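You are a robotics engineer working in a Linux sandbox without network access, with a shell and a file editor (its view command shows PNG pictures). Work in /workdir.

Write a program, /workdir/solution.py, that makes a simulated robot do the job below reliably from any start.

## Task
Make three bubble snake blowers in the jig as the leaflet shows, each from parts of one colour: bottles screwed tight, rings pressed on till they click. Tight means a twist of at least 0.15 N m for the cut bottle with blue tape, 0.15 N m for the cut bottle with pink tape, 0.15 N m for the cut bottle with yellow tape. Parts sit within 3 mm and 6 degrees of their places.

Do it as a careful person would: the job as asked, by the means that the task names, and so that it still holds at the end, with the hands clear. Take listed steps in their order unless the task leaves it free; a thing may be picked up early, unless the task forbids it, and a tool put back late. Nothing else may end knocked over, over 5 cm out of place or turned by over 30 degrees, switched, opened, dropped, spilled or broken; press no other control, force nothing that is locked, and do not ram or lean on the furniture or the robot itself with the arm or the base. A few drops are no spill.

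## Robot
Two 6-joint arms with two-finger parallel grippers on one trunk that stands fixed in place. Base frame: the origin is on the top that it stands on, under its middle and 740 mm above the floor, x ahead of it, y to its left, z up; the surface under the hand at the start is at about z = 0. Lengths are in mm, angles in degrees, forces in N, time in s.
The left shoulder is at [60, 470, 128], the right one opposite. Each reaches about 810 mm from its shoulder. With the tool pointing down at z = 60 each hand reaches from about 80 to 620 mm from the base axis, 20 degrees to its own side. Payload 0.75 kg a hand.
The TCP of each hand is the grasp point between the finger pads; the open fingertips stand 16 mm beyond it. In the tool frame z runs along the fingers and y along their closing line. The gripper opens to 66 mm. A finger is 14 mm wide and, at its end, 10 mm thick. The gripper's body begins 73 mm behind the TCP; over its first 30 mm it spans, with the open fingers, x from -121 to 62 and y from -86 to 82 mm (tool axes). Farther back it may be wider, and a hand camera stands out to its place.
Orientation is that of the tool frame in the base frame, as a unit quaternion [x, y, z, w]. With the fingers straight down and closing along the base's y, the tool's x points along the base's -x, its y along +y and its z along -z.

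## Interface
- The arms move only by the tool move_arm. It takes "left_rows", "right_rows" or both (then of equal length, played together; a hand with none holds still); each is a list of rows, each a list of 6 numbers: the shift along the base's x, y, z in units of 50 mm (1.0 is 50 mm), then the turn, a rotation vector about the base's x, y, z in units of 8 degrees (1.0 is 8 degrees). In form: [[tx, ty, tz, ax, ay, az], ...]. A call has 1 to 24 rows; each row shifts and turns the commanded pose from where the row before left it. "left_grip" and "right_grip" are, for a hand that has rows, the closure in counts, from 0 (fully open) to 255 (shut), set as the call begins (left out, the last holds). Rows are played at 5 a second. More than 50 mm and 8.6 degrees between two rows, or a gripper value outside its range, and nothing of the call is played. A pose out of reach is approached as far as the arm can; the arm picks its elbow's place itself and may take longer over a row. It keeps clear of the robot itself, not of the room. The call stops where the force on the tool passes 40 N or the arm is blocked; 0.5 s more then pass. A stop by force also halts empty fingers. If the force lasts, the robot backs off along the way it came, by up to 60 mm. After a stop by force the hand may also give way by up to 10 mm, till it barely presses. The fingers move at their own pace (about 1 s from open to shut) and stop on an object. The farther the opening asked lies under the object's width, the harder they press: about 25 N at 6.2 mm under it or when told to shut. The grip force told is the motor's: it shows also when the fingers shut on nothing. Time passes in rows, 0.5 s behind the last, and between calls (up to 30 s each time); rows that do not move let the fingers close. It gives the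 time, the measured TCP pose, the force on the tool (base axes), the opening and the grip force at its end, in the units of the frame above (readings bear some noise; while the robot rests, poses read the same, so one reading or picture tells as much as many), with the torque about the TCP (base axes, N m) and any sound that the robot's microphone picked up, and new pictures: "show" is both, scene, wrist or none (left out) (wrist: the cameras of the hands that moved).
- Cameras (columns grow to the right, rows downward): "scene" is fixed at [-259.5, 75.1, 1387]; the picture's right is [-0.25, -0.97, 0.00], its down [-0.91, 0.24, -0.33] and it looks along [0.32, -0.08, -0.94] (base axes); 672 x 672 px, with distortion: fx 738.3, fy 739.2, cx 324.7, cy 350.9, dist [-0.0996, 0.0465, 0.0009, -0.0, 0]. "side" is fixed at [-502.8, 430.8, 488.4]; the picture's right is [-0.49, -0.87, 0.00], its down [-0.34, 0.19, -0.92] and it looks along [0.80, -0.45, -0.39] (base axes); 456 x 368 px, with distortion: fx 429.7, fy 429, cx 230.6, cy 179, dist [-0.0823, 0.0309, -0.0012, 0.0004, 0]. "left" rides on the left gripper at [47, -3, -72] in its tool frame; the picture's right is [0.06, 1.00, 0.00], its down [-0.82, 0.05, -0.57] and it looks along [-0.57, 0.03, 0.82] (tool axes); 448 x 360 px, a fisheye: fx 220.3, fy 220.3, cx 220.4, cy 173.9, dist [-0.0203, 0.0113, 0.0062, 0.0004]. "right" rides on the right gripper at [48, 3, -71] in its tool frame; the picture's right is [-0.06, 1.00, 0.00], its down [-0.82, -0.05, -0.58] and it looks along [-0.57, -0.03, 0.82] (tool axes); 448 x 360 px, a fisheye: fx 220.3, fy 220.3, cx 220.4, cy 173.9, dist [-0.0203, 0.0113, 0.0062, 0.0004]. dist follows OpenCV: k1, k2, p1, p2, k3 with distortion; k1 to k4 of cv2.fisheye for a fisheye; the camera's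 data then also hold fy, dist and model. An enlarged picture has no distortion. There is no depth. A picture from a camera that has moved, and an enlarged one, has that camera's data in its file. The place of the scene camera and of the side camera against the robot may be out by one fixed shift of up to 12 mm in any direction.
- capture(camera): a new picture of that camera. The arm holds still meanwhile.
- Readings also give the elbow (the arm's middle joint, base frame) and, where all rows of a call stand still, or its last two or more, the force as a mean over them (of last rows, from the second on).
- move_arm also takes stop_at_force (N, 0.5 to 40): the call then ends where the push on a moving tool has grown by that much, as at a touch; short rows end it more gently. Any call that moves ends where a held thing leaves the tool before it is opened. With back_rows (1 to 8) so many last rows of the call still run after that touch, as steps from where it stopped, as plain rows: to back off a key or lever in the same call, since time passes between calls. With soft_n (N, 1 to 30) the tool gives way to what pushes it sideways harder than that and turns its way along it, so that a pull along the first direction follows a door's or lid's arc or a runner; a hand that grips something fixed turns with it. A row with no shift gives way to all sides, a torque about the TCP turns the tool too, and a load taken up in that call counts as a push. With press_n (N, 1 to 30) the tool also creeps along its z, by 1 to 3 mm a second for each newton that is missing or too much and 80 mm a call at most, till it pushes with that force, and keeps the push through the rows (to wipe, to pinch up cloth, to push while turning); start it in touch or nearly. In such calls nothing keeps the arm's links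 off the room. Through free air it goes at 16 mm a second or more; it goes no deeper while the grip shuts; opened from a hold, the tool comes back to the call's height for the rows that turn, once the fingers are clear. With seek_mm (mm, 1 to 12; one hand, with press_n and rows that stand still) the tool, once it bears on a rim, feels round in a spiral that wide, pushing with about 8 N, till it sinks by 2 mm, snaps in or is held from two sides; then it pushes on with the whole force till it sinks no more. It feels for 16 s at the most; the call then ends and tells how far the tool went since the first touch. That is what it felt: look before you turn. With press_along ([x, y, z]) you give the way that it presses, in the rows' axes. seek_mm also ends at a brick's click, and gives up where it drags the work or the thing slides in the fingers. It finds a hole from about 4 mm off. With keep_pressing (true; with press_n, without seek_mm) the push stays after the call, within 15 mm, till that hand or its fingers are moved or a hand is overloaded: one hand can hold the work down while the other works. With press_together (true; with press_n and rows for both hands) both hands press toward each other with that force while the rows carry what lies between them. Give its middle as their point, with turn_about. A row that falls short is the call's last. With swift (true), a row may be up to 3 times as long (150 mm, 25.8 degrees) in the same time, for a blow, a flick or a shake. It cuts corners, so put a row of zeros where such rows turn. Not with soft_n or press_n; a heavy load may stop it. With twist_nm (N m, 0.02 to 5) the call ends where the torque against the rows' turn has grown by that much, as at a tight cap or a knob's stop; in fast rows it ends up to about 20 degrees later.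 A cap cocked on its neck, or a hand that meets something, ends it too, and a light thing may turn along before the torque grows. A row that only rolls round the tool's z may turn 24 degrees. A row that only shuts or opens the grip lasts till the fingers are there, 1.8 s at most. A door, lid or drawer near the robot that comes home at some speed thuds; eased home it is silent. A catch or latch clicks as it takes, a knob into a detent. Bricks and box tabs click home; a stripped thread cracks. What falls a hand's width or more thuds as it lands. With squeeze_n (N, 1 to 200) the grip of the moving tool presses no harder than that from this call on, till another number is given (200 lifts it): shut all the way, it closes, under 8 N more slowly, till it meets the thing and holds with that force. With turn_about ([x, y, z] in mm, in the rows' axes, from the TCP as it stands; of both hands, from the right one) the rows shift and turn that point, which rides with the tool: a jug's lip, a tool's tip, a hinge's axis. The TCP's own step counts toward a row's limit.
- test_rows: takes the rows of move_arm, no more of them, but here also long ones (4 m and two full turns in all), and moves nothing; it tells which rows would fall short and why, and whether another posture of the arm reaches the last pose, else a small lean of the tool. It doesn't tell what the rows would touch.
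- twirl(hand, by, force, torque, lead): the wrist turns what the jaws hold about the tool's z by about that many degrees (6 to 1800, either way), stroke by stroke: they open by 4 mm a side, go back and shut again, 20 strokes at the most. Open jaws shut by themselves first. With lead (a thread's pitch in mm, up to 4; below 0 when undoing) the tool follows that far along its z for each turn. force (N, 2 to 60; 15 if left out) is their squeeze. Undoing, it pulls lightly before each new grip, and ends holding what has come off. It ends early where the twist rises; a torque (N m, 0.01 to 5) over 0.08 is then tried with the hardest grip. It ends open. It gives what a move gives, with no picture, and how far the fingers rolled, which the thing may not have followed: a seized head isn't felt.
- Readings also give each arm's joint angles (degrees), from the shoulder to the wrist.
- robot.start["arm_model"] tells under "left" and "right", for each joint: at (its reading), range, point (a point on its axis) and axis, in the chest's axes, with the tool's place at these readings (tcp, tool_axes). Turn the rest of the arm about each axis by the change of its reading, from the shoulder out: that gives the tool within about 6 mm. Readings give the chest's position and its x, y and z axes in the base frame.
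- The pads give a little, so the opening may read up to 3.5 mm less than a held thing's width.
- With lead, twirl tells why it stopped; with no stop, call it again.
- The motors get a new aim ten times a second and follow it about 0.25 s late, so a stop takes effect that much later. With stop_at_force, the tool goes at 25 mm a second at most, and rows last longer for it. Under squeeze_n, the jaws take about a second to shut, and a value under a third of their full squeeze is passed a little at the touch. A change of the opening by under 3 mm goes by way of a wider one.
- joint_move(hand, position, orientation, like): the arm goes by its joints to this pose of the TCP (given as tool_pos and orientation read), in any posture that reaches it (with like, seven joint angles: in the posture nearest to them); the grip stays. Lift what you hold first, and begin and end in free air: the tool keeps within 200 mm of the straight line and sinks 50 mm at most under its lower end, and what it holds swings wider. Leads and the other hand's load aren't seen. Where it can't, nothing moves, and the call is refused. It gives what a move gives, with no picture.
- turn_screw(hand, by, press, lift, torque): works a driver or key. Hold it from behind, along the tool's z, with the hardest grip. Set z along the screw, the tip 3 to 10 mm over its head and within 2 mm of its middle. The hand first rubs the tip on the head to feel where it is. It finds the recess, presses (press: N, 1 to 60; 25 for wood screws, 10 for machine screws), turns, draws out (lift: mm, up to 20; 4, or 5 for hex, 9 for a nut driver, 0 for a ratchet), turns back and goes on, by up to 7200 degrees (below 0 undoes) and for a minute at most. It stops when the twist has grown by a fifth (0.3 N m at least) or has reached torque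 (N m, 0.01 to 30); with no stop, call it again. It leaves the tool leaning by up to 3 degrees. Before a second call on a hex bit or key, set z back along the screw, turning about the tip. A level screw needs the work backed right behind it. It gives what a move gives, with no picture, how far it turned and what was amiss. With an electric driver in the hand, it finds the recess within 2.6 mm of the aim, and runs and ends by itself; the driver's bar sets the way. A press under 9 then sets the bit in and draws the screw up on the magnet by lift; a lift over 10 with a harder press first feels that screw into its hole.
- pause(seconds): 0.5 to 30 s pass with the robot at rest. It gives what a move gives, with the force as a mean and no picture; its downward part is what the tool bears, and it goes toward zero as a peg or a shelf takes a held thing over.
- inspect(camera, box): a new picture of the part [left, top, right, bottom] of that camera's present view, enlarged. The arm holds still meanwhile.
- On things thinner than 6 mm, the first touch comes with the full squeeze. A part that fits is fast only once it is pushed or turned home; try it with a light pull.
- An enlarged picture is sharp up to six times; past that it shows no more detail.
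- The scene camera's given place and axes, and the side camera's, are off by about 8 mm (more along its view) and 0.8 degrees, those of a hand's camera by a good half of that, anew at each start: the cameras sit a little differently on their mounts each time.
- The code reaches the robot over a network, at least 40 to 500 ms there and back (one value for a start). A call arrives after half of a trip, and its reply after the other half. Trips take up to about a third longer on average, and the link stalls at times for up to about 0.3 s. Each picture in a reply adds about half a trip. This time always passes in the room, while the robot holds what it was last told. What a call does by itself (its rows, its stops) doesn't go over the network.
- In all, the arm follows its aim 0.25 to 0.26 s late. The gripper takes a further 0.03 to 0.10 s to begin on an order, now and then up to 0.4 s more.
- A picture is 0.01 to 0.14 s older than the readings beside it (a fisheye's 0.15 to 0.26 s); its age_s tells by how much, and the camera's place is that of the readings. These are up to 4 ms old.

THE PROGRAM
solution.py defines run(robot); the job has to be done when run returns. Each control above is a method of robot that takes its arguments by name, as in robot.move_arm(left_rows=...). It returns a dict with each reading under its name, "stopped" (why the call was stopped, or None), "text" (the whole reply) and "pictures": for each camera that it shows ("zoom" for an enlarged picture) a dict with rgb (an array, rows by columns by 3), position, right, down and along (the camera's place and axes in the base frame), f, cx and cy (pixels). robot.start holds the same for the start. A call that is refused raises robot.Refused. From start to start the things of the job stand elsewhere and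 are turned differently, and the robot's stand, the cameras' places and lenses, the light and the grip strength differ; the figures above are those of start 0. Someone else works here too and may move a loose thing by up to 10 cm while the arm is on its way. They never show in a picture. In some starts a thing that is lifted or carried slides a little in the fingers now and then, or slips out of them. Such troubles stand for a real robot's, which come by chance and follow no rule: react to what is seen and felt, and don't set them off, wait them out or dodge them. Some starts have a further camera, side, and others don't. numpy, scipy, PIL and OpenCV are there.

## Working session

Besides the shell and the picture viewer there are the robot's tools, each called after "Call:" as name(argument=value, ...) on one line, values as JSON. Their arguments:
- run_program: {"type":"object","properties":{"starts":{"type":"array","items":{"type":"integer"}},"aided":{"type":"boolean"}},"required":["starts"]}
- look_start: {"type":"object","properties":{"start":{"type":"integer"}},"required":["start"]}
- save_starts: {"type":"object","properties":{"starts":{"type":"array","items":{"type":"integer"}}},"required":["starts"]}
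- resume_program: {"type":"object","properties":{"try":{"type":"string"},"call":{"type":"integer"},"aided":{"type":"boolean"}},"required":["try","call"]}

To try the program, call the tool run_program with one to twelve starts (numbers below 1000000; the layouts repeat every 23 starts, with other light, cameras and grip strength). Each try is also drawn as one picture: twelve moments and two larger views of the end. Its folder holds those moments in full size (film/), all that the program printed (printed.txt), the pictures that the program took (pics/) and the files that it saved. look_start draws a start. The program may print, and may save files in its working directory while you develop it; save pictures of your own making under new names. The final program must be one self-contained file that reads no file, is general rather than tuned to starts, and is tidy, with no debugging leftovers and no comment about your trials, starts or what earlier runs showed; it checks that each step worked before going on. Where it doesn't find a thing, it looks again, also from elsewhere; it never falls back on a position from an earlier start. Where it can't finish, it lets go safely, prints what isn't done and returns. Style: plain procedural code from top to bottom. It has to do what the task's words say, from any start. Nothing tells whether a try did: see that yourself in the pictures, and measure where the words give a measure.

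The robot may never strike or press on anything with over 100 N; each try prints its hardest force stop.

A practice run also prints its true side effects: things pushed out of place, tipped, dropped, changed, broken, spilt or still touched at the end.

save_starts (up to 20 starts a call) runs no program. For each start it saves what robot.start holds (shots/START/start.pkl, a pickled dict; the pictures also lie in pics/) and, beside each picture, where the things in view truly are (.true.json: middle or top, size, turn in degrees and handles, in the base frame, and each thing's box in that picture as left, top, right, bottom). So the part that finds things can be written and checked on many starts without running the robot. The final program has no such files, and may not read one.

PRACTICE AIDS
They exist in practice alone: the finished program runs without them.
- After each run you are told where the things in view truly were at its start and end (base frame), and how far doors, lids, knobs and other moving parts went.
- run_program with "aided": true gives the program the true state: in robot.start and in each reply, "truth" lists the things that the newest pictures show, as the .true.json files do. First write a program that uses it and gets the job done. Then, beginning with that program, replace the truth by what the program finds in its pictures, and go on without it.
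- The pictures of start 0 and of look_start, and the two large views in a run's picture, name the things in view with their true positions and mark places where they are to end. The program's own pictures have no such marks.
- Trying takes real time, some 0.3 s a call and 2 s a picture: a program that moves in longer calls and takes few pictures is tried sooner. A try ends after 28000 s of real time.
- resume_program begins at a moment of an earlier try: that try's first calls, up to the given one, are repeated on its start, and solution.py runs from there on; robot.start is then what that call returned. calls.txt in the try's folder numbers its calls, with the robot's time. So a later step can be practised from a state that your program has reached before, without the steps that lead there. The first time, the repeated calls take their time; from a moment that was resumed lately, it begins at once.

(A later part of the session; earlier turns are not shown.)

```bash
cd /workdir; cat src/a_geometry.py src/b_shapes.py
```

```text
"""Assemble three bubble snake blowers in the jig.

The hand cameras survey the table, which also calibrates the arms. Every part is then
looked at closely, picked up, measured in the hand, put in its place and checked.
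Lengths are in mm and angles in degrees. Poses are 4 x 4 matrices in the base frame; the
origin of a part lies on its axis at its lower end, as it sits in the finished blower.
"""
import itertools

import cv2
import numpy as np
from numpy.linalg import inv, norm
from scipy.optimize import least_squares
from scipy.sparse.csgraph import dijkstra
from scipy.spatial import ConvexHull, cKDTree
from scipy.spatial.transform import Rotation

# ---------------------------------------------------------------- poses and arms

SIDE = {'left': 1, 'right': -1}
UP = np.array([0., 0., 1.])
DOWN = np.diag([-1., 1., -1.])
SHOULDER = np.array([60., 470., 128.])
UPPER_ARM = np.array([60., 0., 300.])
FOREARM, HAND = 300., 200.


def unit(v):
    v = np.asarray(v, float)
    return v / (norm(v, axis=-1, keepdims=True) + 1e-12)


def rot(vector):
    return cv2.Rodrigues(np.radians(np.asarray(vector, float)))[0]


def rotvec(R):
    return Rotation.from_matrix(R).as_rotvec(degrees=True)


def pose(R=np.eye(3), p=(0, 0, 0)):
    T = np.eye(4)
    T[:3, :3], T[:3, 3] = R, p
    return T


def shift(x=0., y=0., z=0.):
    return pose(p=(x, y, z))


def spin(angle):
    return pose(rot([0, 0, angle]))


def apply(T, points):
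    return np.asarray(points, float) @ T[:3, :3].T + T[:3, 3]


def nudge(T, step, pivot):
    """T shifted by step[:3] and turned by step[3:] about the point pivot."""
    R = rot(step[3:])
    return pose(R @ T[:3, :3], R @ (T[:3, 3] - pivot) + pivot + step[:3])


def bearing(v):
    return np.degrees(np.arctan2(v[1], v[0]))


def lean(T):
    """The angle between a pose's z and the vertical."""
    return np.degrees(np.arccos(np.clip(T[2, 2], -1, 1)))


def levelled(T):
    return shift(*T[:3, 3]) @ spin(bearing(T[:3, 0]))


def pointing(p, heading=0., tilt=0.):
    """A tool pose at p: fingers down, then raised by tilt toward the heading."""
    return pose(rot([0, 0, heading]) @ rot([0, -tilt, 0]) @ DOWN, p)


def links(hand, q):
    """The poses of the upper arm, the forearm and the tool at joint angles q."""
    s = SIDE[hand]
    upper = pose(rot([0, 0, -s * q[0]]) @ rot([0, q[1], 0]), SHOULDER * [1, s, 1])
    fore = upper @ pose(rot([0, q[2], 0]), UPPER_ARM)
    wrist = rot([0, 0, -s * q[3]]) @ rot([0, q[4], 0]) @ rot([0, 0, -s * q[5]])
    return upper, fore, fore @ pose(wrist, wrist[:, 2] * HAND + UP * FOREARM)


def forward(hand, q):
    return links(hand, q)[2]


def inverse(hand, T):
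    """Joint angles for the tool pose T, or None where it is out of reach."""
    s, upper = SIDE[hand], norm(UPPER_ARM)
    w = T[:3, 3] - T[:3, 2] * HAND - SHOULDER * [1, s, 1]
    cos = (w @ w - upper ** 2 - FOREARM ** 2) / (2 * upper * FOREARM)
    if abs(cos) > 1:
        return None
    bend = np.arccos(cos)
    slope = np.arctan2(norm(w[:2]), w[2]) - np.arctan2(FOREARM * np.sin(bend), upper + FOREARM * cos)
    crook = np.arctan2(UPPER_ARM[0], UPPER_ARM[2])
    M = (rot([0, 0, bearing(w)]) @ rot([0, np.degrees(slope + bend), 0])).T @ T[:3, :3]
    return np.degrees([-s * np.arctan2(w[1], w[0]), slope - crook, bend + crook,
                       -s * np.arctan2(M[1, 2], M[0, 2]), np.arccos(np.clip(M[2, 2], -1, 1)),
                       -s * np.arctan2(M[2, 1], -M[2, 0])])


def read_pose(reply, hand):
    R = Rotation.from_quat(reply[hand + '_orientation']).as_matrix()
    return pose(R, reply[hand + '_tool_pos'])


def read_joints(reply, hand):
    q = inverse(hand, read_pose(reply, hand))
    return np.delete(reply[hand + '_joint angles'], 2) if q is None else q


# ---------------------------------------------------------------- cameras

def view_of(picture):
    """A picture with its camera's pose as given (T) and nothing masked out (blind)."""
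    axes = np.array([picture['right'], picture['down'], picture['along']], float).T
    T = pose(Rotation.from_matrix(axes).as_matrix(), picture['position'])
    return dict(picture, T=T, fy=picture.get('fy', picture['f']), cache={},
                blind=np.zeros(picture['rgb'].shape[:2], np.float32))


def fisheye(view, angle):
    return angle * np.polyval(np.r_[view['dist'][3::-1], 1], angle ** 2)


def project(view, points):
    X = (np.asarray(points, float) - view['T'][:3, 3]) @ view['T'][:3, :3]
    x, y, z = X[..., 0], X[..., 1], X[..., 2]
    if view.get('model') == 'fisheye':
        r = np.hypot(x, y) + 1e-9
        gain = fisheye(view, np.arctan2(r, z)) / r
    else:
        gain = 1 / np.maximum(z, 1.)
        if view.get('dist') is not None:
            gain = gain * np.polyval([view['dist'][1], view['dist'][0], 1], (x * x + y * y) * gain ** 2)
    return np.stack([view['f'] * gain * x + view['cx'], view['fy'] * gain * y + view['cy']], -1)


def rays(view, pixels):
    xy = (np.asarray(pixels, float) - [view['cx'], view['cy']]) / [view['f'], view['fy']]
    r = norm(xy, axis=-1, keepdims=True) + 1e-9
    angle = np.arctan(r)
    if view.get('dist') is not None:
        angles = np.linspace(0, 1.5 if view['model'] == 'fisheye' else .9, 200)
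        fan = apply(view['T'], 100 * np.c_[np.sin(angles), 0 * angles, np.cos(angles)])
        angle = np.interp(r, (project(view, fan)[:, 0] - view['cx']) / view['f'], angles)
    return np.concatenate([xy / r * np.sin(angle), np.cos(angle)], -1) @ view['T'][:3, :3].T


def eye_of(view):
    return view['T'][:3, 3]


def scale_at(view, point):
    """Pixels per mm."""
    return view['f'] / norm(point - eye_of(view))


def at_height(view, pixel, z):
    ray = rays(view, pixel)
    return eye_of(view) + ray * (z - eye_of(view)[2]) / min(ray[2], -1e-3)


def mesh(*axes):
    return np.stack(np.meshgrid(*axes), -1).astype(float)


def sample(image, pixels, outside=0.):
    pixels = np.asarray(pixels, np.float32)
    flat = pixels.reshape(len(pixels), -1, 2)
    values = cv2.remap(image, flat, None, cv2.INTER_LINEAR, borderValue=(outside,) * 3)
    return values.reshape(pixels.shape[:-1] + image.shape[2:])


def shown(view, pixels):
    return sample(view['blind'], pixels, 1.) < .3


# ---------------------------------------------------------------- shapes: lists of convex solids

def circle(radius, z, count, x=0.):
    a = (np.arange(count) + .5) * 2 * np.pi / count
    return np.c_[x + radius * np.cos(a), radius * np.sin(a), np.full(count, float(z))]


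def oblong(x0, x1, y0, y1, z):
    return [[x0, y0, z], [x1, y0, z], [x1, y1, z], [x0, y1, z]]


def prism(low, high, colour):
    """The solid between two polygons."""
    low, high = np.array(low, float), np.array(high, float)
    planes = np.unique(ConvexHull(np.vstack([low, high])).equations.round(6), axis=0)
    return dict(low=low, high=high, planes=planes, colour=colour, z=(low[0, 2], high[0, 2]))


def hexagon(z0, z1, apothem, colour, bore=0., x=0.):
    radius = apothem / np.cos(np.pi / 6)
    solid = prism(circle(radius, z0, 6, x), circle(radius, z1, 6, x), colour)
    if bore:
        solid['hole'] = hexagon(z0, z1, bore, colour, x=x)
    return solid


def tube(z0, z1, radius, colour, top=None, bore=0., x=0.):
    """A round solid along z; top is its upper radius where that differs."""
    low, high = circle(radius, z0, 24, x), circle(top or radius, z1, 24, x)
    solid = prism(low, high, colour) if top else dict(low=low, high=high, colour=colour, z=(z0, z1))
    solid.update(radii=(radius, top or radius), axis=np.array([x, 0., 0.]))
    if bore:
        solid['hole'] = tube(z0, z1, bore, colour, x=x)
    return solid


def shape_of(kind, colour):
    """What can be seen of a part: of a clear bottle, only its tape and its collar."""
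    if kind == 'mouthpiece':
        return [tube(0, 1.4, 11.2, colour), tube(1.4, 5.9, 11.2, colour, top=8.6), tube(5.9, 20, 8.6, colour),
                hexagon(20, 29.7, 19, colour), tube(29.7, 43.8, 17.7, colour, bore=14.4)]
    if kind == 'valve':
        return [tube(0, 1.5, 12.87, colour), tube(1.5, 23.3, 7.38, colour), tube(23.3, 25.3, 7.38, colour, top=5)]
    if kind == 'bottle':
        return [dict(tube(58.8, 79.3, 24.1, colour, bore=23.7), clear=True), tube(17.5, 19.5, 14.5, 'collar', bore=12)]
    if kind == 'hood':
        return [tube(0, 22, 27.5, colour, top=26.2)]
    return [tube(0, 11, 29.5, 'glossy ' + colour, bore=27), tube(11, 13.8, 29.5, 'glossy ' + colour, bore=22)]


def finger_shape(width, whole=False):
    """The fingers in the tool frame: their tips, or all that the hand camera sees of them."""
    levels = [(16, 5.2, 0, .1), (-22, 13.4, 1, 14.4)] + [(-53, 28, 2, 27), (-73, 28, 2, 30)] * whole
    shape = []
    for s in (1, -1):
        cuts = [oblong(3.3 - x, 3.3 + x, s * (width / 2 + inner), s * (width / 2 + outer), z)
                for z, x, inner, outer in levels]
        shape += [prism(low, high, 'black') for low, high in zip(cuts[1:], cuts)]
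    return shape


def board(length, width, height):
    return prism(*(oblong(-length / 2, length / 2, -width / 2, width / 2, z) for z in (0, height)), 'wood')


def socket_at(x):
    return [hexagon(12, 32.6, 25.1, 'white', 12.8, x), hexagon(32.6, 41.2, 25.1, 'white', 19.85, x)]


RIBS = [tube(z, z, 23.4, 'rib') for z in np.arange(52.5, 110, 7.6)] + [tube(116, 116, 23.85, 'rib')]  # a bottle's pale lines
SOCKETS = {'blue': 105., 'pink': 0., 'yellow': -105.}  # along the jig's x, which points to the left
SOCKET = socket_at(0)
JIG = sum(map(socket_at, SOCKETS.values()), [board(310, 83.6, 12)])
PEG_BOARD = [board(250, 70, 14)] + [tube(14, 34, 8, 'wood', x=x) for x in (-85, 0, 85)]
LEAFLET = [prism(oblong(0, 190, -210, 210, 4), oblong(125.5, 128, -210, 210, 273), 'paper')]


def middle_of(shape):
    """The middle of a shape and half its greatest extent."""
    corners = np.vstack([solid[end] for solid in shape for end in ('low', 'high')])
    return (corners.min(0) + corners.max(0)) / 2, np.ptp(corners, axis=0).max() / 2


def crossing(solid, origin, D, grow):
    """Where the rays origin + t * D enter and leave a solid."""
    if 'planes' in solid:
        normals, offsets = solid['planes'][:, :3], solid['planes'][:, 3]
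        along = D @ normals.T + 1e-12
        t = (grow - offsets - normals @ origin) / along
        return np.where(along < 0, t, -np.inf).max(1), np.where(along > 0, t, np.inf).min(1)
    o = origin - solid['axis']
    a = D[:, 0] ** 2 + D[:, 1] ** 2 + 1e-9
    b = D[:, :2] @ o[:2] / a
    square = b * b - (o[:2] @ o[:2] - (solid['radii'][0] + grow) ** 2) / a
    half = np.where(square > 0, np.sqrt(np.abs(square)), -1e6)
    ends = (np.add(solid['z'], [-grow, grow]) - o[2])[:, None] / (D[:, 2] + 1e-12)
    return np.maximum(-b - half, ends.min(0)), np.minimum(-b + half, ends.max(0))


def first_hit(shape, eye, points, grow=0.):
    """Where the rays from eye through points (t = 1) first meet a shape, and on which solid."""
    hits = []
    for solid in shape:
        enter, leave = crossing(solid, eye, points - eye, grow)
        if 'hole' in solid:
            a, b = crossing(solid['hole'], eye, points - eye, abs(grow) + .01)
            enter = np.where((a <= enter) & (enter < b), b, enter)
        hits.append(np.where((enter < leave) & (leave > 0), enter, np.inf))
    t = np.min(hits, axis=0)
    return t, np.where(np.isinf(t), -1, np.argmin(hits, axis=0))


def along_lines(A, B, step):
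    """Points on the lines from A to B, and the direction at each."""
    counts = (norm(B - A, axis=1) / step).astype(int)
    i = np.repeat(np.arange(len(A)), counts)
    t = (np.arange(len(i)) - np.repeat(np.cumsum(counts) - counts, counts) + 1) / (counts[i] + 1)
    return A[i] + t[:, None] * (B - A)[i], unit(B - A)[i]


def edges_of(solid, eye, step):
    """Points and directions along a solid's edges, and along its outline as seen from eye."""
    edges = []
    for part in [solid] + ([solid['hole']] if 'hole' in solid else []):
        if 'radii' in part:
            for radius, z in zip(part['radii'], part['z']):
                points = circle(radius, z, int(2 * np.pi * radius / step) + 4)
                edges.append((points + part['axis'], unit(np.cross(UP, points))))
        else:
            edges += [along_lines(part[end], np.roll(part[end], 1, 0), step) for end in ('low', 'high')]
    if 'radii' not in solid:
        return edges + [along_lines(solid['low'], solid['high'], step)]
    (r0, r1), (z0, z1), e = solid['radii'], solid['z'], eye - solid['axis']
    cos = (r0 + (r1 - r0) * (e[2] - z0) / (z1 - z0)) / (norm(e[:2]) + 1e-9)
    if abs(cos) < 1:
        a = np.arctan2(e[1], e[0]) + np.array([-1, 1]) * np.arccos(cos)
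        out = np.c_[np.cos(a), np.sin(a), 0 * a]
        edges.append(along_lines(solid['axis'] + out * r0 + UP * z0, solid['axis'] + out * r1 + UP * z1, step))
    return edges


def visible_edges(shape, eye, step):
    """Edge points, their normals, the colour on either side, and which side is a top face."""
    ribs = [circle(solid['radii'][0], solid['z'][0], 70) for solid in shape if solid['colour'] == 'rib']
    if ribs:
        P = np.vstack(ribs)
        lines = P, unit(np.cross(np.cross(UP, P), P - eye)), np.full((len(P), 2), 'rib'), np.zeros(len(P))
        return tuple(map(np.concatenate, zip(lines, visible_edges(shape[:-len(ribs)], eye, step))))
    P, D = map(np.vstack, zip(*(edge for solid in shape for edge in edges_of(solid, eye, step))))
    keep = (first_hit(shape, eye, P, -.3)[0] - 1) * norm(P - eye, axis=1) > -2.5
    P, D = P[keep], D[keep]
    N = unit(np.cross(D, P - eye))
    names = np.array([solid['colour'] for solid in shape] + [''])
    tops = np.array([solid['z'][1] for solid in shape] + [np.inf])
    depth, colours, top = [], [], []
    for beside in (P + .6 * N, P - .6 * N):
        t, index = first_hit(shape, eye, beside)
        t = np.minimum(t, 9)
        depth.append((t - 1) * norm(P - eye, axis=1))
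        colours.append(names[index])
        top.append((np.abs(eye[2] + t * (beside[:, 2] - eye[2]) - tops[index]) < .02) & (np.abs(depth[-1]) < 4))
    seam = (colours[0] == colours[1]) & (top[0] == top[1]) & (np.abs(D[:, 2]) < .5) & (np.abs(depth[0] - depth[1]) < 3)
    keep = (np.maximum(*depth) > -1.5) & ~seam & ((colours[0] != '') | (colours[1] != ''))
    return P[keep], N[keep], np.stack(colours, 1)[keep], (1. * top[0] - top[1])[keep]
```

```bash
cd /workdir; cat src/c_vision.py src/d_map.py
```

```text
# ---------------------------------------------------------------- seeing

# hue, its tolerance, the least strength of a patch of that colour, and how far the hue drifts in the shade
COLOURS = {'blue': (200, 14, .25, 0), 'pink': (-29, 24, .2, -22), 'yellow': (49, 11, .22, 6),
           'orange': (16, 9, .35, 0), 'wood': (33, 11, .15, 0)}


def blurred(view, sigma):
    if sigma not in view['cache']:
        view['cache'][sigma] = cv2.GaussianBlur(view['rgb'].astype(np.float32), (0, 0), sigma)
    return view['cache'][sigma]


def standing_out(image, size):
    """How much brighter each pixel is than its surroundings, for features under size pixels wide."""
    return cv2.morphologyEx(image, cv2.MORPH_TOPHAT, np.ones((int(size) | 1,) * 2))


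def likeness(view, colour):
    """How strongly each pixel has the colour; for a glossy colour, glare counts too."""
    if colour not in view['cache']:
        h, s, v = cv2.split(cv2.cvtColor(blurred(view, .6) / 255, cv2.COLOR_RGB2HSV))
        if colour == 'black':
            like = 2 * np.clip(.45 - v, 0, 1)
        elif colour == 'collar':
            like = 1.5 * standing_out(v * (1 - s), view['f'] / 25) / (v * (1 - s) + .2)
        elif colour.startswith('glossy'):
            glare = np.clip((v - .72) / .15, 0, 1) * np.clip(standing_out(v, view['f'] / 10) / .15, 0, 1)
            hue = COLOURS[colour.split()[1]][0]
            tinted = np.exp(-(np.minimum(np.abs((h - hue + 180) % 360 - 180), 1500 * s) / 35) ** 4)
            like = np.maximum(likeness(view, colour.split()[1]), .45 * glare * tinted)
        else:
            hue, tolerance, _, drift = COLOURS[colour]
            drift = drift / 2 * np.clip((.65 - v) / .15, 0, 1) * np.clip((s - .25) / .1, 0, 1)
            hue, tolerance = hue + drift, tolerance + np.abs(drift) + 10 * ((v > .97) & (s > .3))  # overexposure shifts it too
            like = s * v / (v + .06) * np.exp(-(((h - hue + 180) % 360 - 180) / tolerance) ** 4 / 2)
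        view['cache'][colour] = like.astype(np.float32)
    return view['cache'][colour]


def silhouette(view, shape, T, corner, size, step=1):
    """A shape drawn into a window of the view; what shows through a clear wall counts little."""
    def filled(points):
        pixels = np.clip((project(view, apply(T, points)) - corner) / step, -3000, 3000)
        polygon = cv2.convexHull(np.round(pixels * 16).astype(np.int32))
        return cv2.fillConvexPoly(np.zeros(size[::-1], np.uint8), polygon, 1, shift=4)

    height = (eye_of(view) - T[:3, 3]) @ T[:3, 2]
    image = np.zeros(size[::-1], np.float32)
    for solid in shape:
        body = filled(np.vstack([solid['low'], solid['high']])).astype(np.float32)
        if 'hole' in solid and not solid['z'][0] < height < solid['z'][1]:
            ends = filled(solid['hole']['low']), filled(solid['hole']['high'])
            body *= 1 - ends[0] * ends[1]
            if solid.get('clear'):
                body *= 1 - .85 * ends[int(height > solid['z'][0])]
        image = np.maximum(image, body)
    return image


def mask_out(view, shape, T, margin=2):
    """Mark the pixels that a shape covers as blind."""
    height, width = view['blind'].shape
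    eye = apply(inv(T), eye_of(view))
    D = rays(view, mesh(np.arange(1, width + 2, 3), np.arange(1, height + 2, 3))) @ T[:3, :3]
    hit = np.isfinite(first_hit(shape, eye, eye + 100 * D.reshape(-1, 3), margin / 2)[0])
    mask = cv2.resize(hit.reshape(D.shape[:2]).astype(np.float32), None, fx=3, fy=3)
    view['blind'] = np.maximum(view['blind'], mask[:height, :width])


def overlap(view, shape, T, slide=0):
    """How well a shape's colour fills its silhouette, from 0 to 1, at the best of the picture shifts
    up to slide pixels. Also gives that shift and the share of the silhouette that is in sight."""
    colour = shape[0]['colour']
    shape = [solid for solid in shape if solid['colour'] == colour]
    middle, extent = middle_of(shape)
    middle = apply(T, middle)
    centre = np.round(project(view, middle))
    radius = np.abs(project(view, middle + 1.4 * extent * np.vstack([np.eye(3), -np.eye(3)])) - centre).max() + 4
    if radius > 600 or (middle - eye_of(view)) @ view['T'][:3, 2] < 20:
        return 0., np.zeros(2), 0.
    step = 1 + int(radius) // 40
    half, slide = int(radius / step), int(slide / step)
    drawn = silhouette(view, shape, T, centre - half * step, (2 * half + 1, 2 * half + 1), step)
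    near = cv2.dilate(np.ceil(drawn), np.ones((7, 7)))
    offsets = np.arange(-half - slide, half + slide + 1) * step
    pixels = centre + mesh(offsets, offsets)
    least = COLOURS[colour.split()[-1]][2]
    seen = shown(view, pixels).astype(np.float32)
    found = np.clip(sample(likeness(view, colour), pixels) / least * .6 - .3, 0, 1).astype(np.float32) * seen
    both, around, sight = (cv2.matchTemplate(a, b, cv2.TM_CCORR)
                           for a, b in ((found, drawn), (found ** 2, near), (seen, drawn ** 2)))
    total = (drawn ** 2).sum() + 1e-6
    match = both ** 2 / (np.maximum(sight, .6 * total) * (around + .01 * total))
    row, column = np.unravel_index(match.argmax(), match.shape)
    return float(match[row, column]), np.array([column - slide, row - slide]) * step, sight[row, column] / total


def edge_peaks(view, pixels, normals, offsets, colours, top):
    """Strength and place of the picture's edges along each normal, favouring the expected colours."""
    step = offsets[1] - offsets[0]
    line = pixels[:, None] + normals[:, None] * offsets[:, None]
    image = blurred(view, round(float(np.clip(.6 * step, .6, 2)), 1))
    a, b = (sample(image, line + k * normals[:, None] * max(.7, .7 * step)) for k in (1, -1))
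    light = (a - b).mean(-1)
    strength = np.sqrt((light ** 2 + 2 * ((a - b - light[..., None]) ** 2).sum(-1)) / ((a + b).mean(-1) / 2 + 20))
    rib = colours[:, 0] == 'rib'
    if rib.any():
        image = blurred(view, round(float(np.clip(.6 * step, 1.4, 2)), 1))
        a, middle, b = (sample(image, line[rib] + k * normals[rib, None] * max(4, 1.2 * step)).min(-1) for k in (1, 0, -1))
        strength[rib] = np.maximum(middle - (a + b) / 2 - .3 * np.abs(a - b), 0) / np.sqrt(middle + 20)
    before, after = np.roll(strength, 1, 1), np.roll(strength, -1, 1)
    peak = (strength >= before) & (strength > after)
    peak[:, [0, -1]] = False
    places = offsets + step * np.clip((before - after) / (2 * (before + after - 2 * strength) - 1e-9), -.5, .5)
    border = (colours[:, 0] != colours[:, 1]) & ~np.isin(colours, ['', 'white', 'paper']).all(1)
    top = top[:, None]
    gate = np.where(border[:, None], 0, np.where(rib[:, None] | (top * light > 0), 1, np.where(top == 0, .3, .12)))
    for colour in set(colours.ravel()) - {'', 'white', 'paper', 'rib'}:
        a, b = (sample(likeness(view, colour), line + k * normals[:, None] * max(1.8, 1.3 * step)) for k in (1, -1))
        A, B = (colours == colour).T[:, :, None]
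        least = .5 * np.clip(np.minimum(a, b) / .15 - .5, .04, 1) if colour.startswith('glossy') else .02
        contrast = np.clip((2 * A - 1) * (a - b) / (np.maximum(a, b) + .12) * 1.7, least, 1)
        gate = np.where(A & B, gate * .6 * np.clip(np.minimum(a, b) / .15, 0, 1), np.maximum(gate, (A ^ B) * contrast))
    return strength ** 2 / (strength ** 2 + 1) * peak * gate, places, border | rib


def edge_terms(view, edges, T, pivot, sigma, hidden):
    """For the edge points in sight: how a step of the pose moves them, and the edges found near them."""
    X = apply(T, edges[0])
    pixels = project(view, X)
    ok = shown(view, pixels) & ((X - eye_of(view)) @ view['T'][:3, 2] > 10)
    if hidden:
        ok &= ~hidden(view, X)
    if ok.sum() < 12:
        return None
    X, pixels, N = X[ok], pixels[ok], edges[1][ok] @ T[:3, :3].T
    G = np.stack([project(view, X + .05 * axis) - pixels for axis in np.eye(3)], -1) / .05
    tangents = unit(np.einsum('nij,nj->ni', G, np.cross(N, unit(X - eye_of(view)))))
    normals = tangents[:, ::-1] * [1, -1]
    normals *= np.sign(np.einsum('ni,nij,nj->n', normals, G, N))[:, None]
    gradient = np.einsum('ni,nij->nj', normals, G)
    offsets = np.arange(-12, 13) * max(.5, sigma / 4)
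    strength, places, border = edge_peaks(view, pixels, normals, offsets, edges[2][ok], edges[3][ok])
    return np.c_[gradient, np.radians(np.cross(X - pivot, gradient))] / sigma, strength, places / sigma, border


def fit(views, shape, prior, spread, reach, hidden=None):
    """Fit a shape's edges to the views, looking up to reach mm away from the prior pose.

    spread: how far the prior may be off (three shifts, three turns), or its covariance.
    Gives the pose and how much of its outline was found, from 0 to 1."""
    middle, extent = middle_of(shape)
    stiffness = inv(spread if np.ndim(spread) == 2 else np.diag(np.square(spread)))
    scales = [scale_at(view, apply(prior, middle)) for view in views]
    rounds = 2 + max(0, int(np.ceil(np.log(reach * max(scales) / 1.3) / np.log(1.6))))
    T, known, support = prior, {}, 0.
    for level in range(rounds):
        pivot, terms = apply(T, middle), []
        for i, (view, scale) in enumerate(zip(views, scales)):
            eye = apply(inv(T), eye_of(view))
            if i not in known or norm(eye - known[i][0]) > .03 * norm(eye):
                known[i] = eye, visible_edges(shape, eye, np.clip(2.5 / scale, extent / 50, extent / 8))
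            terms.append(edge_terms(view, known[i][1], T, pivot, max(.5, reach * scale / 2 / 1.6 ** level), hidden))
        if not any(terms):
            return T, 0.
        J, strength, places, border = map(np.concatenate, zip(*filter(None, terms)))
        off = np.r_[pivot - apply(prior, middle), rotvec(T[:3, :3] @ prior[:3, :3].T)]
        step = np.zeros(6)
        for _ in range(6):
            weights = strength * np.exp(-(places - (J @ step)[:, None]) ** 2 / 4.5)
            total = weights.sum(1)
            A = J.T * total / (total + .25) / 6
            step = np.linalg.solve(A @ J + stiffness, A @ ((weights * places).sum(1) / (total + 1e-9)) - stiffness @ off)
        found = np.minimum(total, 1)[border if border.any() else slice(None)]
        T, support = nudge(T, step, pivot), float(found.sum() / max(len(found), 40))
    return T, support


# ---------------------------------------------------------------- finding parts and calibrating

# outlines as (z, radius)
PROFILES = {'mouthpiece': [(0, 11.2), (6, 8.6), (19, 8.6), (20, 21), (29.7, 21), (30, 17.7), (43.8, 17.7)],
            'valve': [(0, 13), (1.5, 13), (2, 7.5), (25, 7.5)],
            'bottle': [(0, 13), (16, 14.5), (24, 14.5), (36, 20.5), (50, 24), (116, 24)],
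            'hood': [(0, 27.5), (22, 26.2)],
            'ring': [(0, 29.5), (13.8, 29.5)]}
PARTS = [(kind, 'orange' if kind == 'valve' else colour) for kind in PROFILES for colour in SOCKETS]
SHAPES = {part: shape_of(*part) for part in PARTS}
LYING = {'mouthpiece': 92, 'valve': 103, 'bottle': 90, 'hood': 93}  # how far a part leans when it lies on the table
UPRIGHT = {kind: [np.eye(3)] for kind in PROFILES}
TIPPED = {kind: [rot([0, 0, yaw]) @ rot([0, tilt, 0]) for tilt in tilts for yaw in range(0, 360, step)]
          for kind, tilts, step in (('mouthpiece', [68, 92], 30), ('valve', [103], 30), ('bottle', [48, 70, 90], 20),
                                    ('hood', [20, 55, 93], 30), ('ring', [20, 50, 90], 30))}
for upended in ('mouthpiece', 'valve', 'bottle'):
    TIPPED[upended].append(rot([0, 180, 0]))


def height_of(kind):
    return PROFILES[kind][-1][0]


def radius_of(kind):
    return max(radius for _, radius in PROFILES[kind])


def centre_of(thing):
    """The middle of a thing's coloured portion."""
    coloured = [solid for solid in SHAPES[thing['part']] if solid['colour'] != 'collar']
    return apply(thing['T'], middle_of(coloured)[0])


def lowest(kind, T):
    z, radius = np.array(PROFILES[kind]).T
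    return (T[2, 3] + z * T[2, 2] - radius * norm(T[:2, 2])).min()


def turned_over(kind, T):
    return T @ pose(rot([0, 180, 0]), UP * height_of(kind))


def on_table(kind, R, spot=(0, 0)):
    """The pose of a part that rests on the table in the attitude R, with its middle over a spot."""
    T = pose(R, -R[:, 2] * height_of(kind) / 2)
    return shift(*spot, -lowest(kind, T)) @ T


def patches(view, colour):
    """Middle pixel and size of each patch of a colour that may be a part on the table."""
    mask = ((likeness(view, colour) > COLOURS[colour][2]) & (view['blind'] < .3)).astype(np.uint8)
    _, _, stats, middles = cv2.connectedComponentsWithStats(cv2.morphologyEx(mask, cv2.MORPH_CLOSE, np.ones((3, 3))))
    for stat, pixel in zip(stats[1:], middles[1:]):
        p = at_height(view, pixel, 20)
        scale = scale_at(view, p)
        if -120 < p[0] < 720 and abs(p[1]) < 760 and scale > .38 and stat[4] > max(16, 80 * scale ** 2):
            yield pixel, stat[2:4].max()


def guesses(view, pixel, size, parts, attitudes):
    """The few parts and poses on the table whose silhouettes suit a patch best."""
    found = []
    for part, R in ((part, R) for part in parts for R in attitudes[part[0]]):
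        resting = on_table(part[0], R)
        middle = centre_of(dict(part=part, T=resting))
        T = shift(*at_height(view, pixel, middle[2]) - middle) @ resting
        match, offset, _ = overlap(view, SHAPES[part], T, max(size / 2, 26 * scale_at(view, T[:3, 3])))
        T = shift(*at_height(view, pixel + offset, middle[2]) - middle) @ resting
        found.append(dict(part=part, T=T, match=match, ray=rays(view, pixel + offset)))
    found.sort(key=lambda guess: -guess['match'])
    return [guess for guess in found[:4] if guess['match'] > max(.4, found[0]['match'] - .15)]


def collar_seen(views, T):
    """How plainly the views show a bottle's white collar where the pose T puts it."""
    band = np.array([circle(14.5, z, 24) for z in np.arange(12.5, 21, 2)])
    X, outward, scores = apply(T, band), band * [1, 1, 0] @ T[:3, :3].T, []
    for view in views:
        pixels = project(view, X)
        facing = shown(view, pixels) & ((outward * unit(eye_of(view) - X)).sum(-1) > 3)
        scores.append(((sample(likeness(view, 'collar'), pixels) * facing).sum(1) / np.maximum(facing.sum(1), 5)).max())
    return np.mean(scores)


def fit_part(views, guess, spread, reach):
    """A guess fitted to the views, along with the poses that it is easily mistaken for."""
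    kind, starts = guess['part'][0], [guess['T']]
    reversible = kind == 'bottle' and lean(guess['T']) > 60
    if kind == 'mouthpiece':
        starts.append(guess['T'] @ spin(30))
    if reversible:
        starts.append(guess['T'] @ pose(rot([0, 180, 0]), 2 * apply(inv(guess['T']), centre_of(guess))))
    fits = [fit(views, SHAPES[guess['part']], T, spread, reach) for T in starts]
    T, support = max(fits, key=lambda f: f[1] + (collar_seen(views, f[0]) if reversible else 0))
    return dict(part=guess['part'], T=T, support=support, socket=None)


def sightings(view):
    """The upright parts that one view shows beyond doubt, with their middles in the camera's frame."""
    seen = []
    for colour in {colour for _, colour in PARTS}:
        parts = sorted({part for part in PARTS if part[1] == colour})
        for pixel, size in patches(view, colour):
            best = guesses(view, pixel, size, parts, UPRIGHT)[:1]
            if best and best[0]['match'] > .55 and best[0]['part'][0] != 'bottle':
                thing = fit_part([view], best[0], [25, 25, 12, 3, 3, 20], 5)
                match, _, sight = overlap(view, SHAPES[thing['part']], thing['T'])
                if match > .66 and sight > .9:
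                    seen.append(dict(thing, view=view, local=apply(inv(view['T']), centre_of(thing))))
    return seen


def true_camera(arm, view):
    return forward(arm['hand'], view['joints'] + arm['offsets']) @ view['on_tool'] @ arm['mount']


def calibrate(arms, views):
    """Find each arm's joint offsets and camera mount from parts that were seen more than once.

    Gives the number of sightings that each arm's result rests on."""
    seen = [sighting for view in views for sighting in sightings(view)]
    local = np.array([sighting['local'] for sighting in seen]).reshape(-1, 3)
    distance = norm(local, axis=1, keepdims=True)
    which = np.array([[view is sighting['view'] for view in views].index(True) for sighting in seen], int)
    heights = np.array([height_of(sighting['part'][0]) / 2 for sighting in seen])
    spread = np.r_[np.tile([1.5, 1.5, 1.5, 3, 3, 4, 6, 6, 6, .6, .6, .6], 2), .02]

    def cameras(x):
        for arm, values in zip(arms.values(), x[:-1].reshape(2, 12)):
            arm.update(offsets=values[:6], mount=pose(rot(values[9:]), values[6:9]))
        return np.array([true_camera(arms[view['hand']], view) for view in views])[which]

    def places(x):
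        C = cameras(x)
        directions = np.einsum('nij,nj->ni', C[:, :3, :3], unit(local))
        return C[:, :3, 3] + directions * distance * (1 + x[-1]), directions

    def residuals(x, together):
        points, directions = places(x)
        flat = points + directions * ((heights - points[:, 2]) / directions[:, 2])[:, None]
        weights = together * (directions[:, 2] / distance[:, 0]) ** 2
        miss = points - weights @ flat / weights.sum(1, keepdims=True)
        deep = (miss * directions).sum(1, keepdims=True)
        tips = [apply(arm['on_tool'] @ arm['mount'], arm['tcp']) / 1.5 for arm in arms.values()]
        return np.r_[(deep / (.02 * distance)).ravel(), ((miss - deep * directions) / (.004 * distance)).ravel(),
                     x / spread, np.ravel(tips)]

    x = np.zeros(len(spread))
    same = np.array([[a['part'] == b['part'] for a in seen] for b in seen]).reshape(len(seen), len(seen))
    widest = [30 if PARTS.count(sighting['part']) > 1 else np.inf for sighting in seen]
    for gate in (100, 45, 20, 8):
        points = places(x)[0][:, :2]
        together = same & (norm(points[:, None] - points, axis=-1) < np.minimum(gate, widest))
        x = least_squares(residuals, x, args=(together,), loss='cauchy', f_scale=gate / 5, x_scale=spread).x
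    cameras(x)
    for view in views:
        view['T'] = true_camera(arms[view['hand']], view)
    return [int((together.sum(1) > 1)[[s['view']['hand'] == hand for s in seen]].sum()) for hand in arms]


def find_fingers(arm, views):
    """Find the TCP in the hand camera's frame from the fingers' outlines."""
    arm['on_tool'] = views[0]['on_tool']
    fixed = [dict(view, T=arm['on_tool']) for view in views]
    T, _ = fit(fixed, finger_shape(views[0]['width']), np.eye(4), [5, 5, 5, .3, .3, .3], 10, lambda _, X: X[:, 2] < -17)
    arm['tcp'] = apply(inv(arm['on_tool']), T[:3, 3])


def mask_fingers(arm, view):
    R = (view['on_tool'] @ arm['mount'])[:3, :3].T
    mask_out(view, finger_shape(view['width'], True), view['T'] @ pose(R, arm['tcp']))
    if view.get('model') == 'fisheye':
        height, width = view['blind'].shape
        view['blind'][norm(mesh(np.arange(width), np.arange(height)) - [view['cx'], view['cy']], axis=-1) > 1.02 * view['f']] = 1


def hand_view(arm, reply, picture):
    """A hand camera's picture, placed where the camera truly is."""
    view = view_of(picture)
    q = read_joints(reply, arm['hand'])
    view.update(hand=arm['hand'], joints=q, on_tool=inv(forward(arm['hand'], q)) @ view['T'],
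                width=reply[arm['hand'] + '_gripper_width'])
    view['T'] = true_camera(arm, view)
    return view
```

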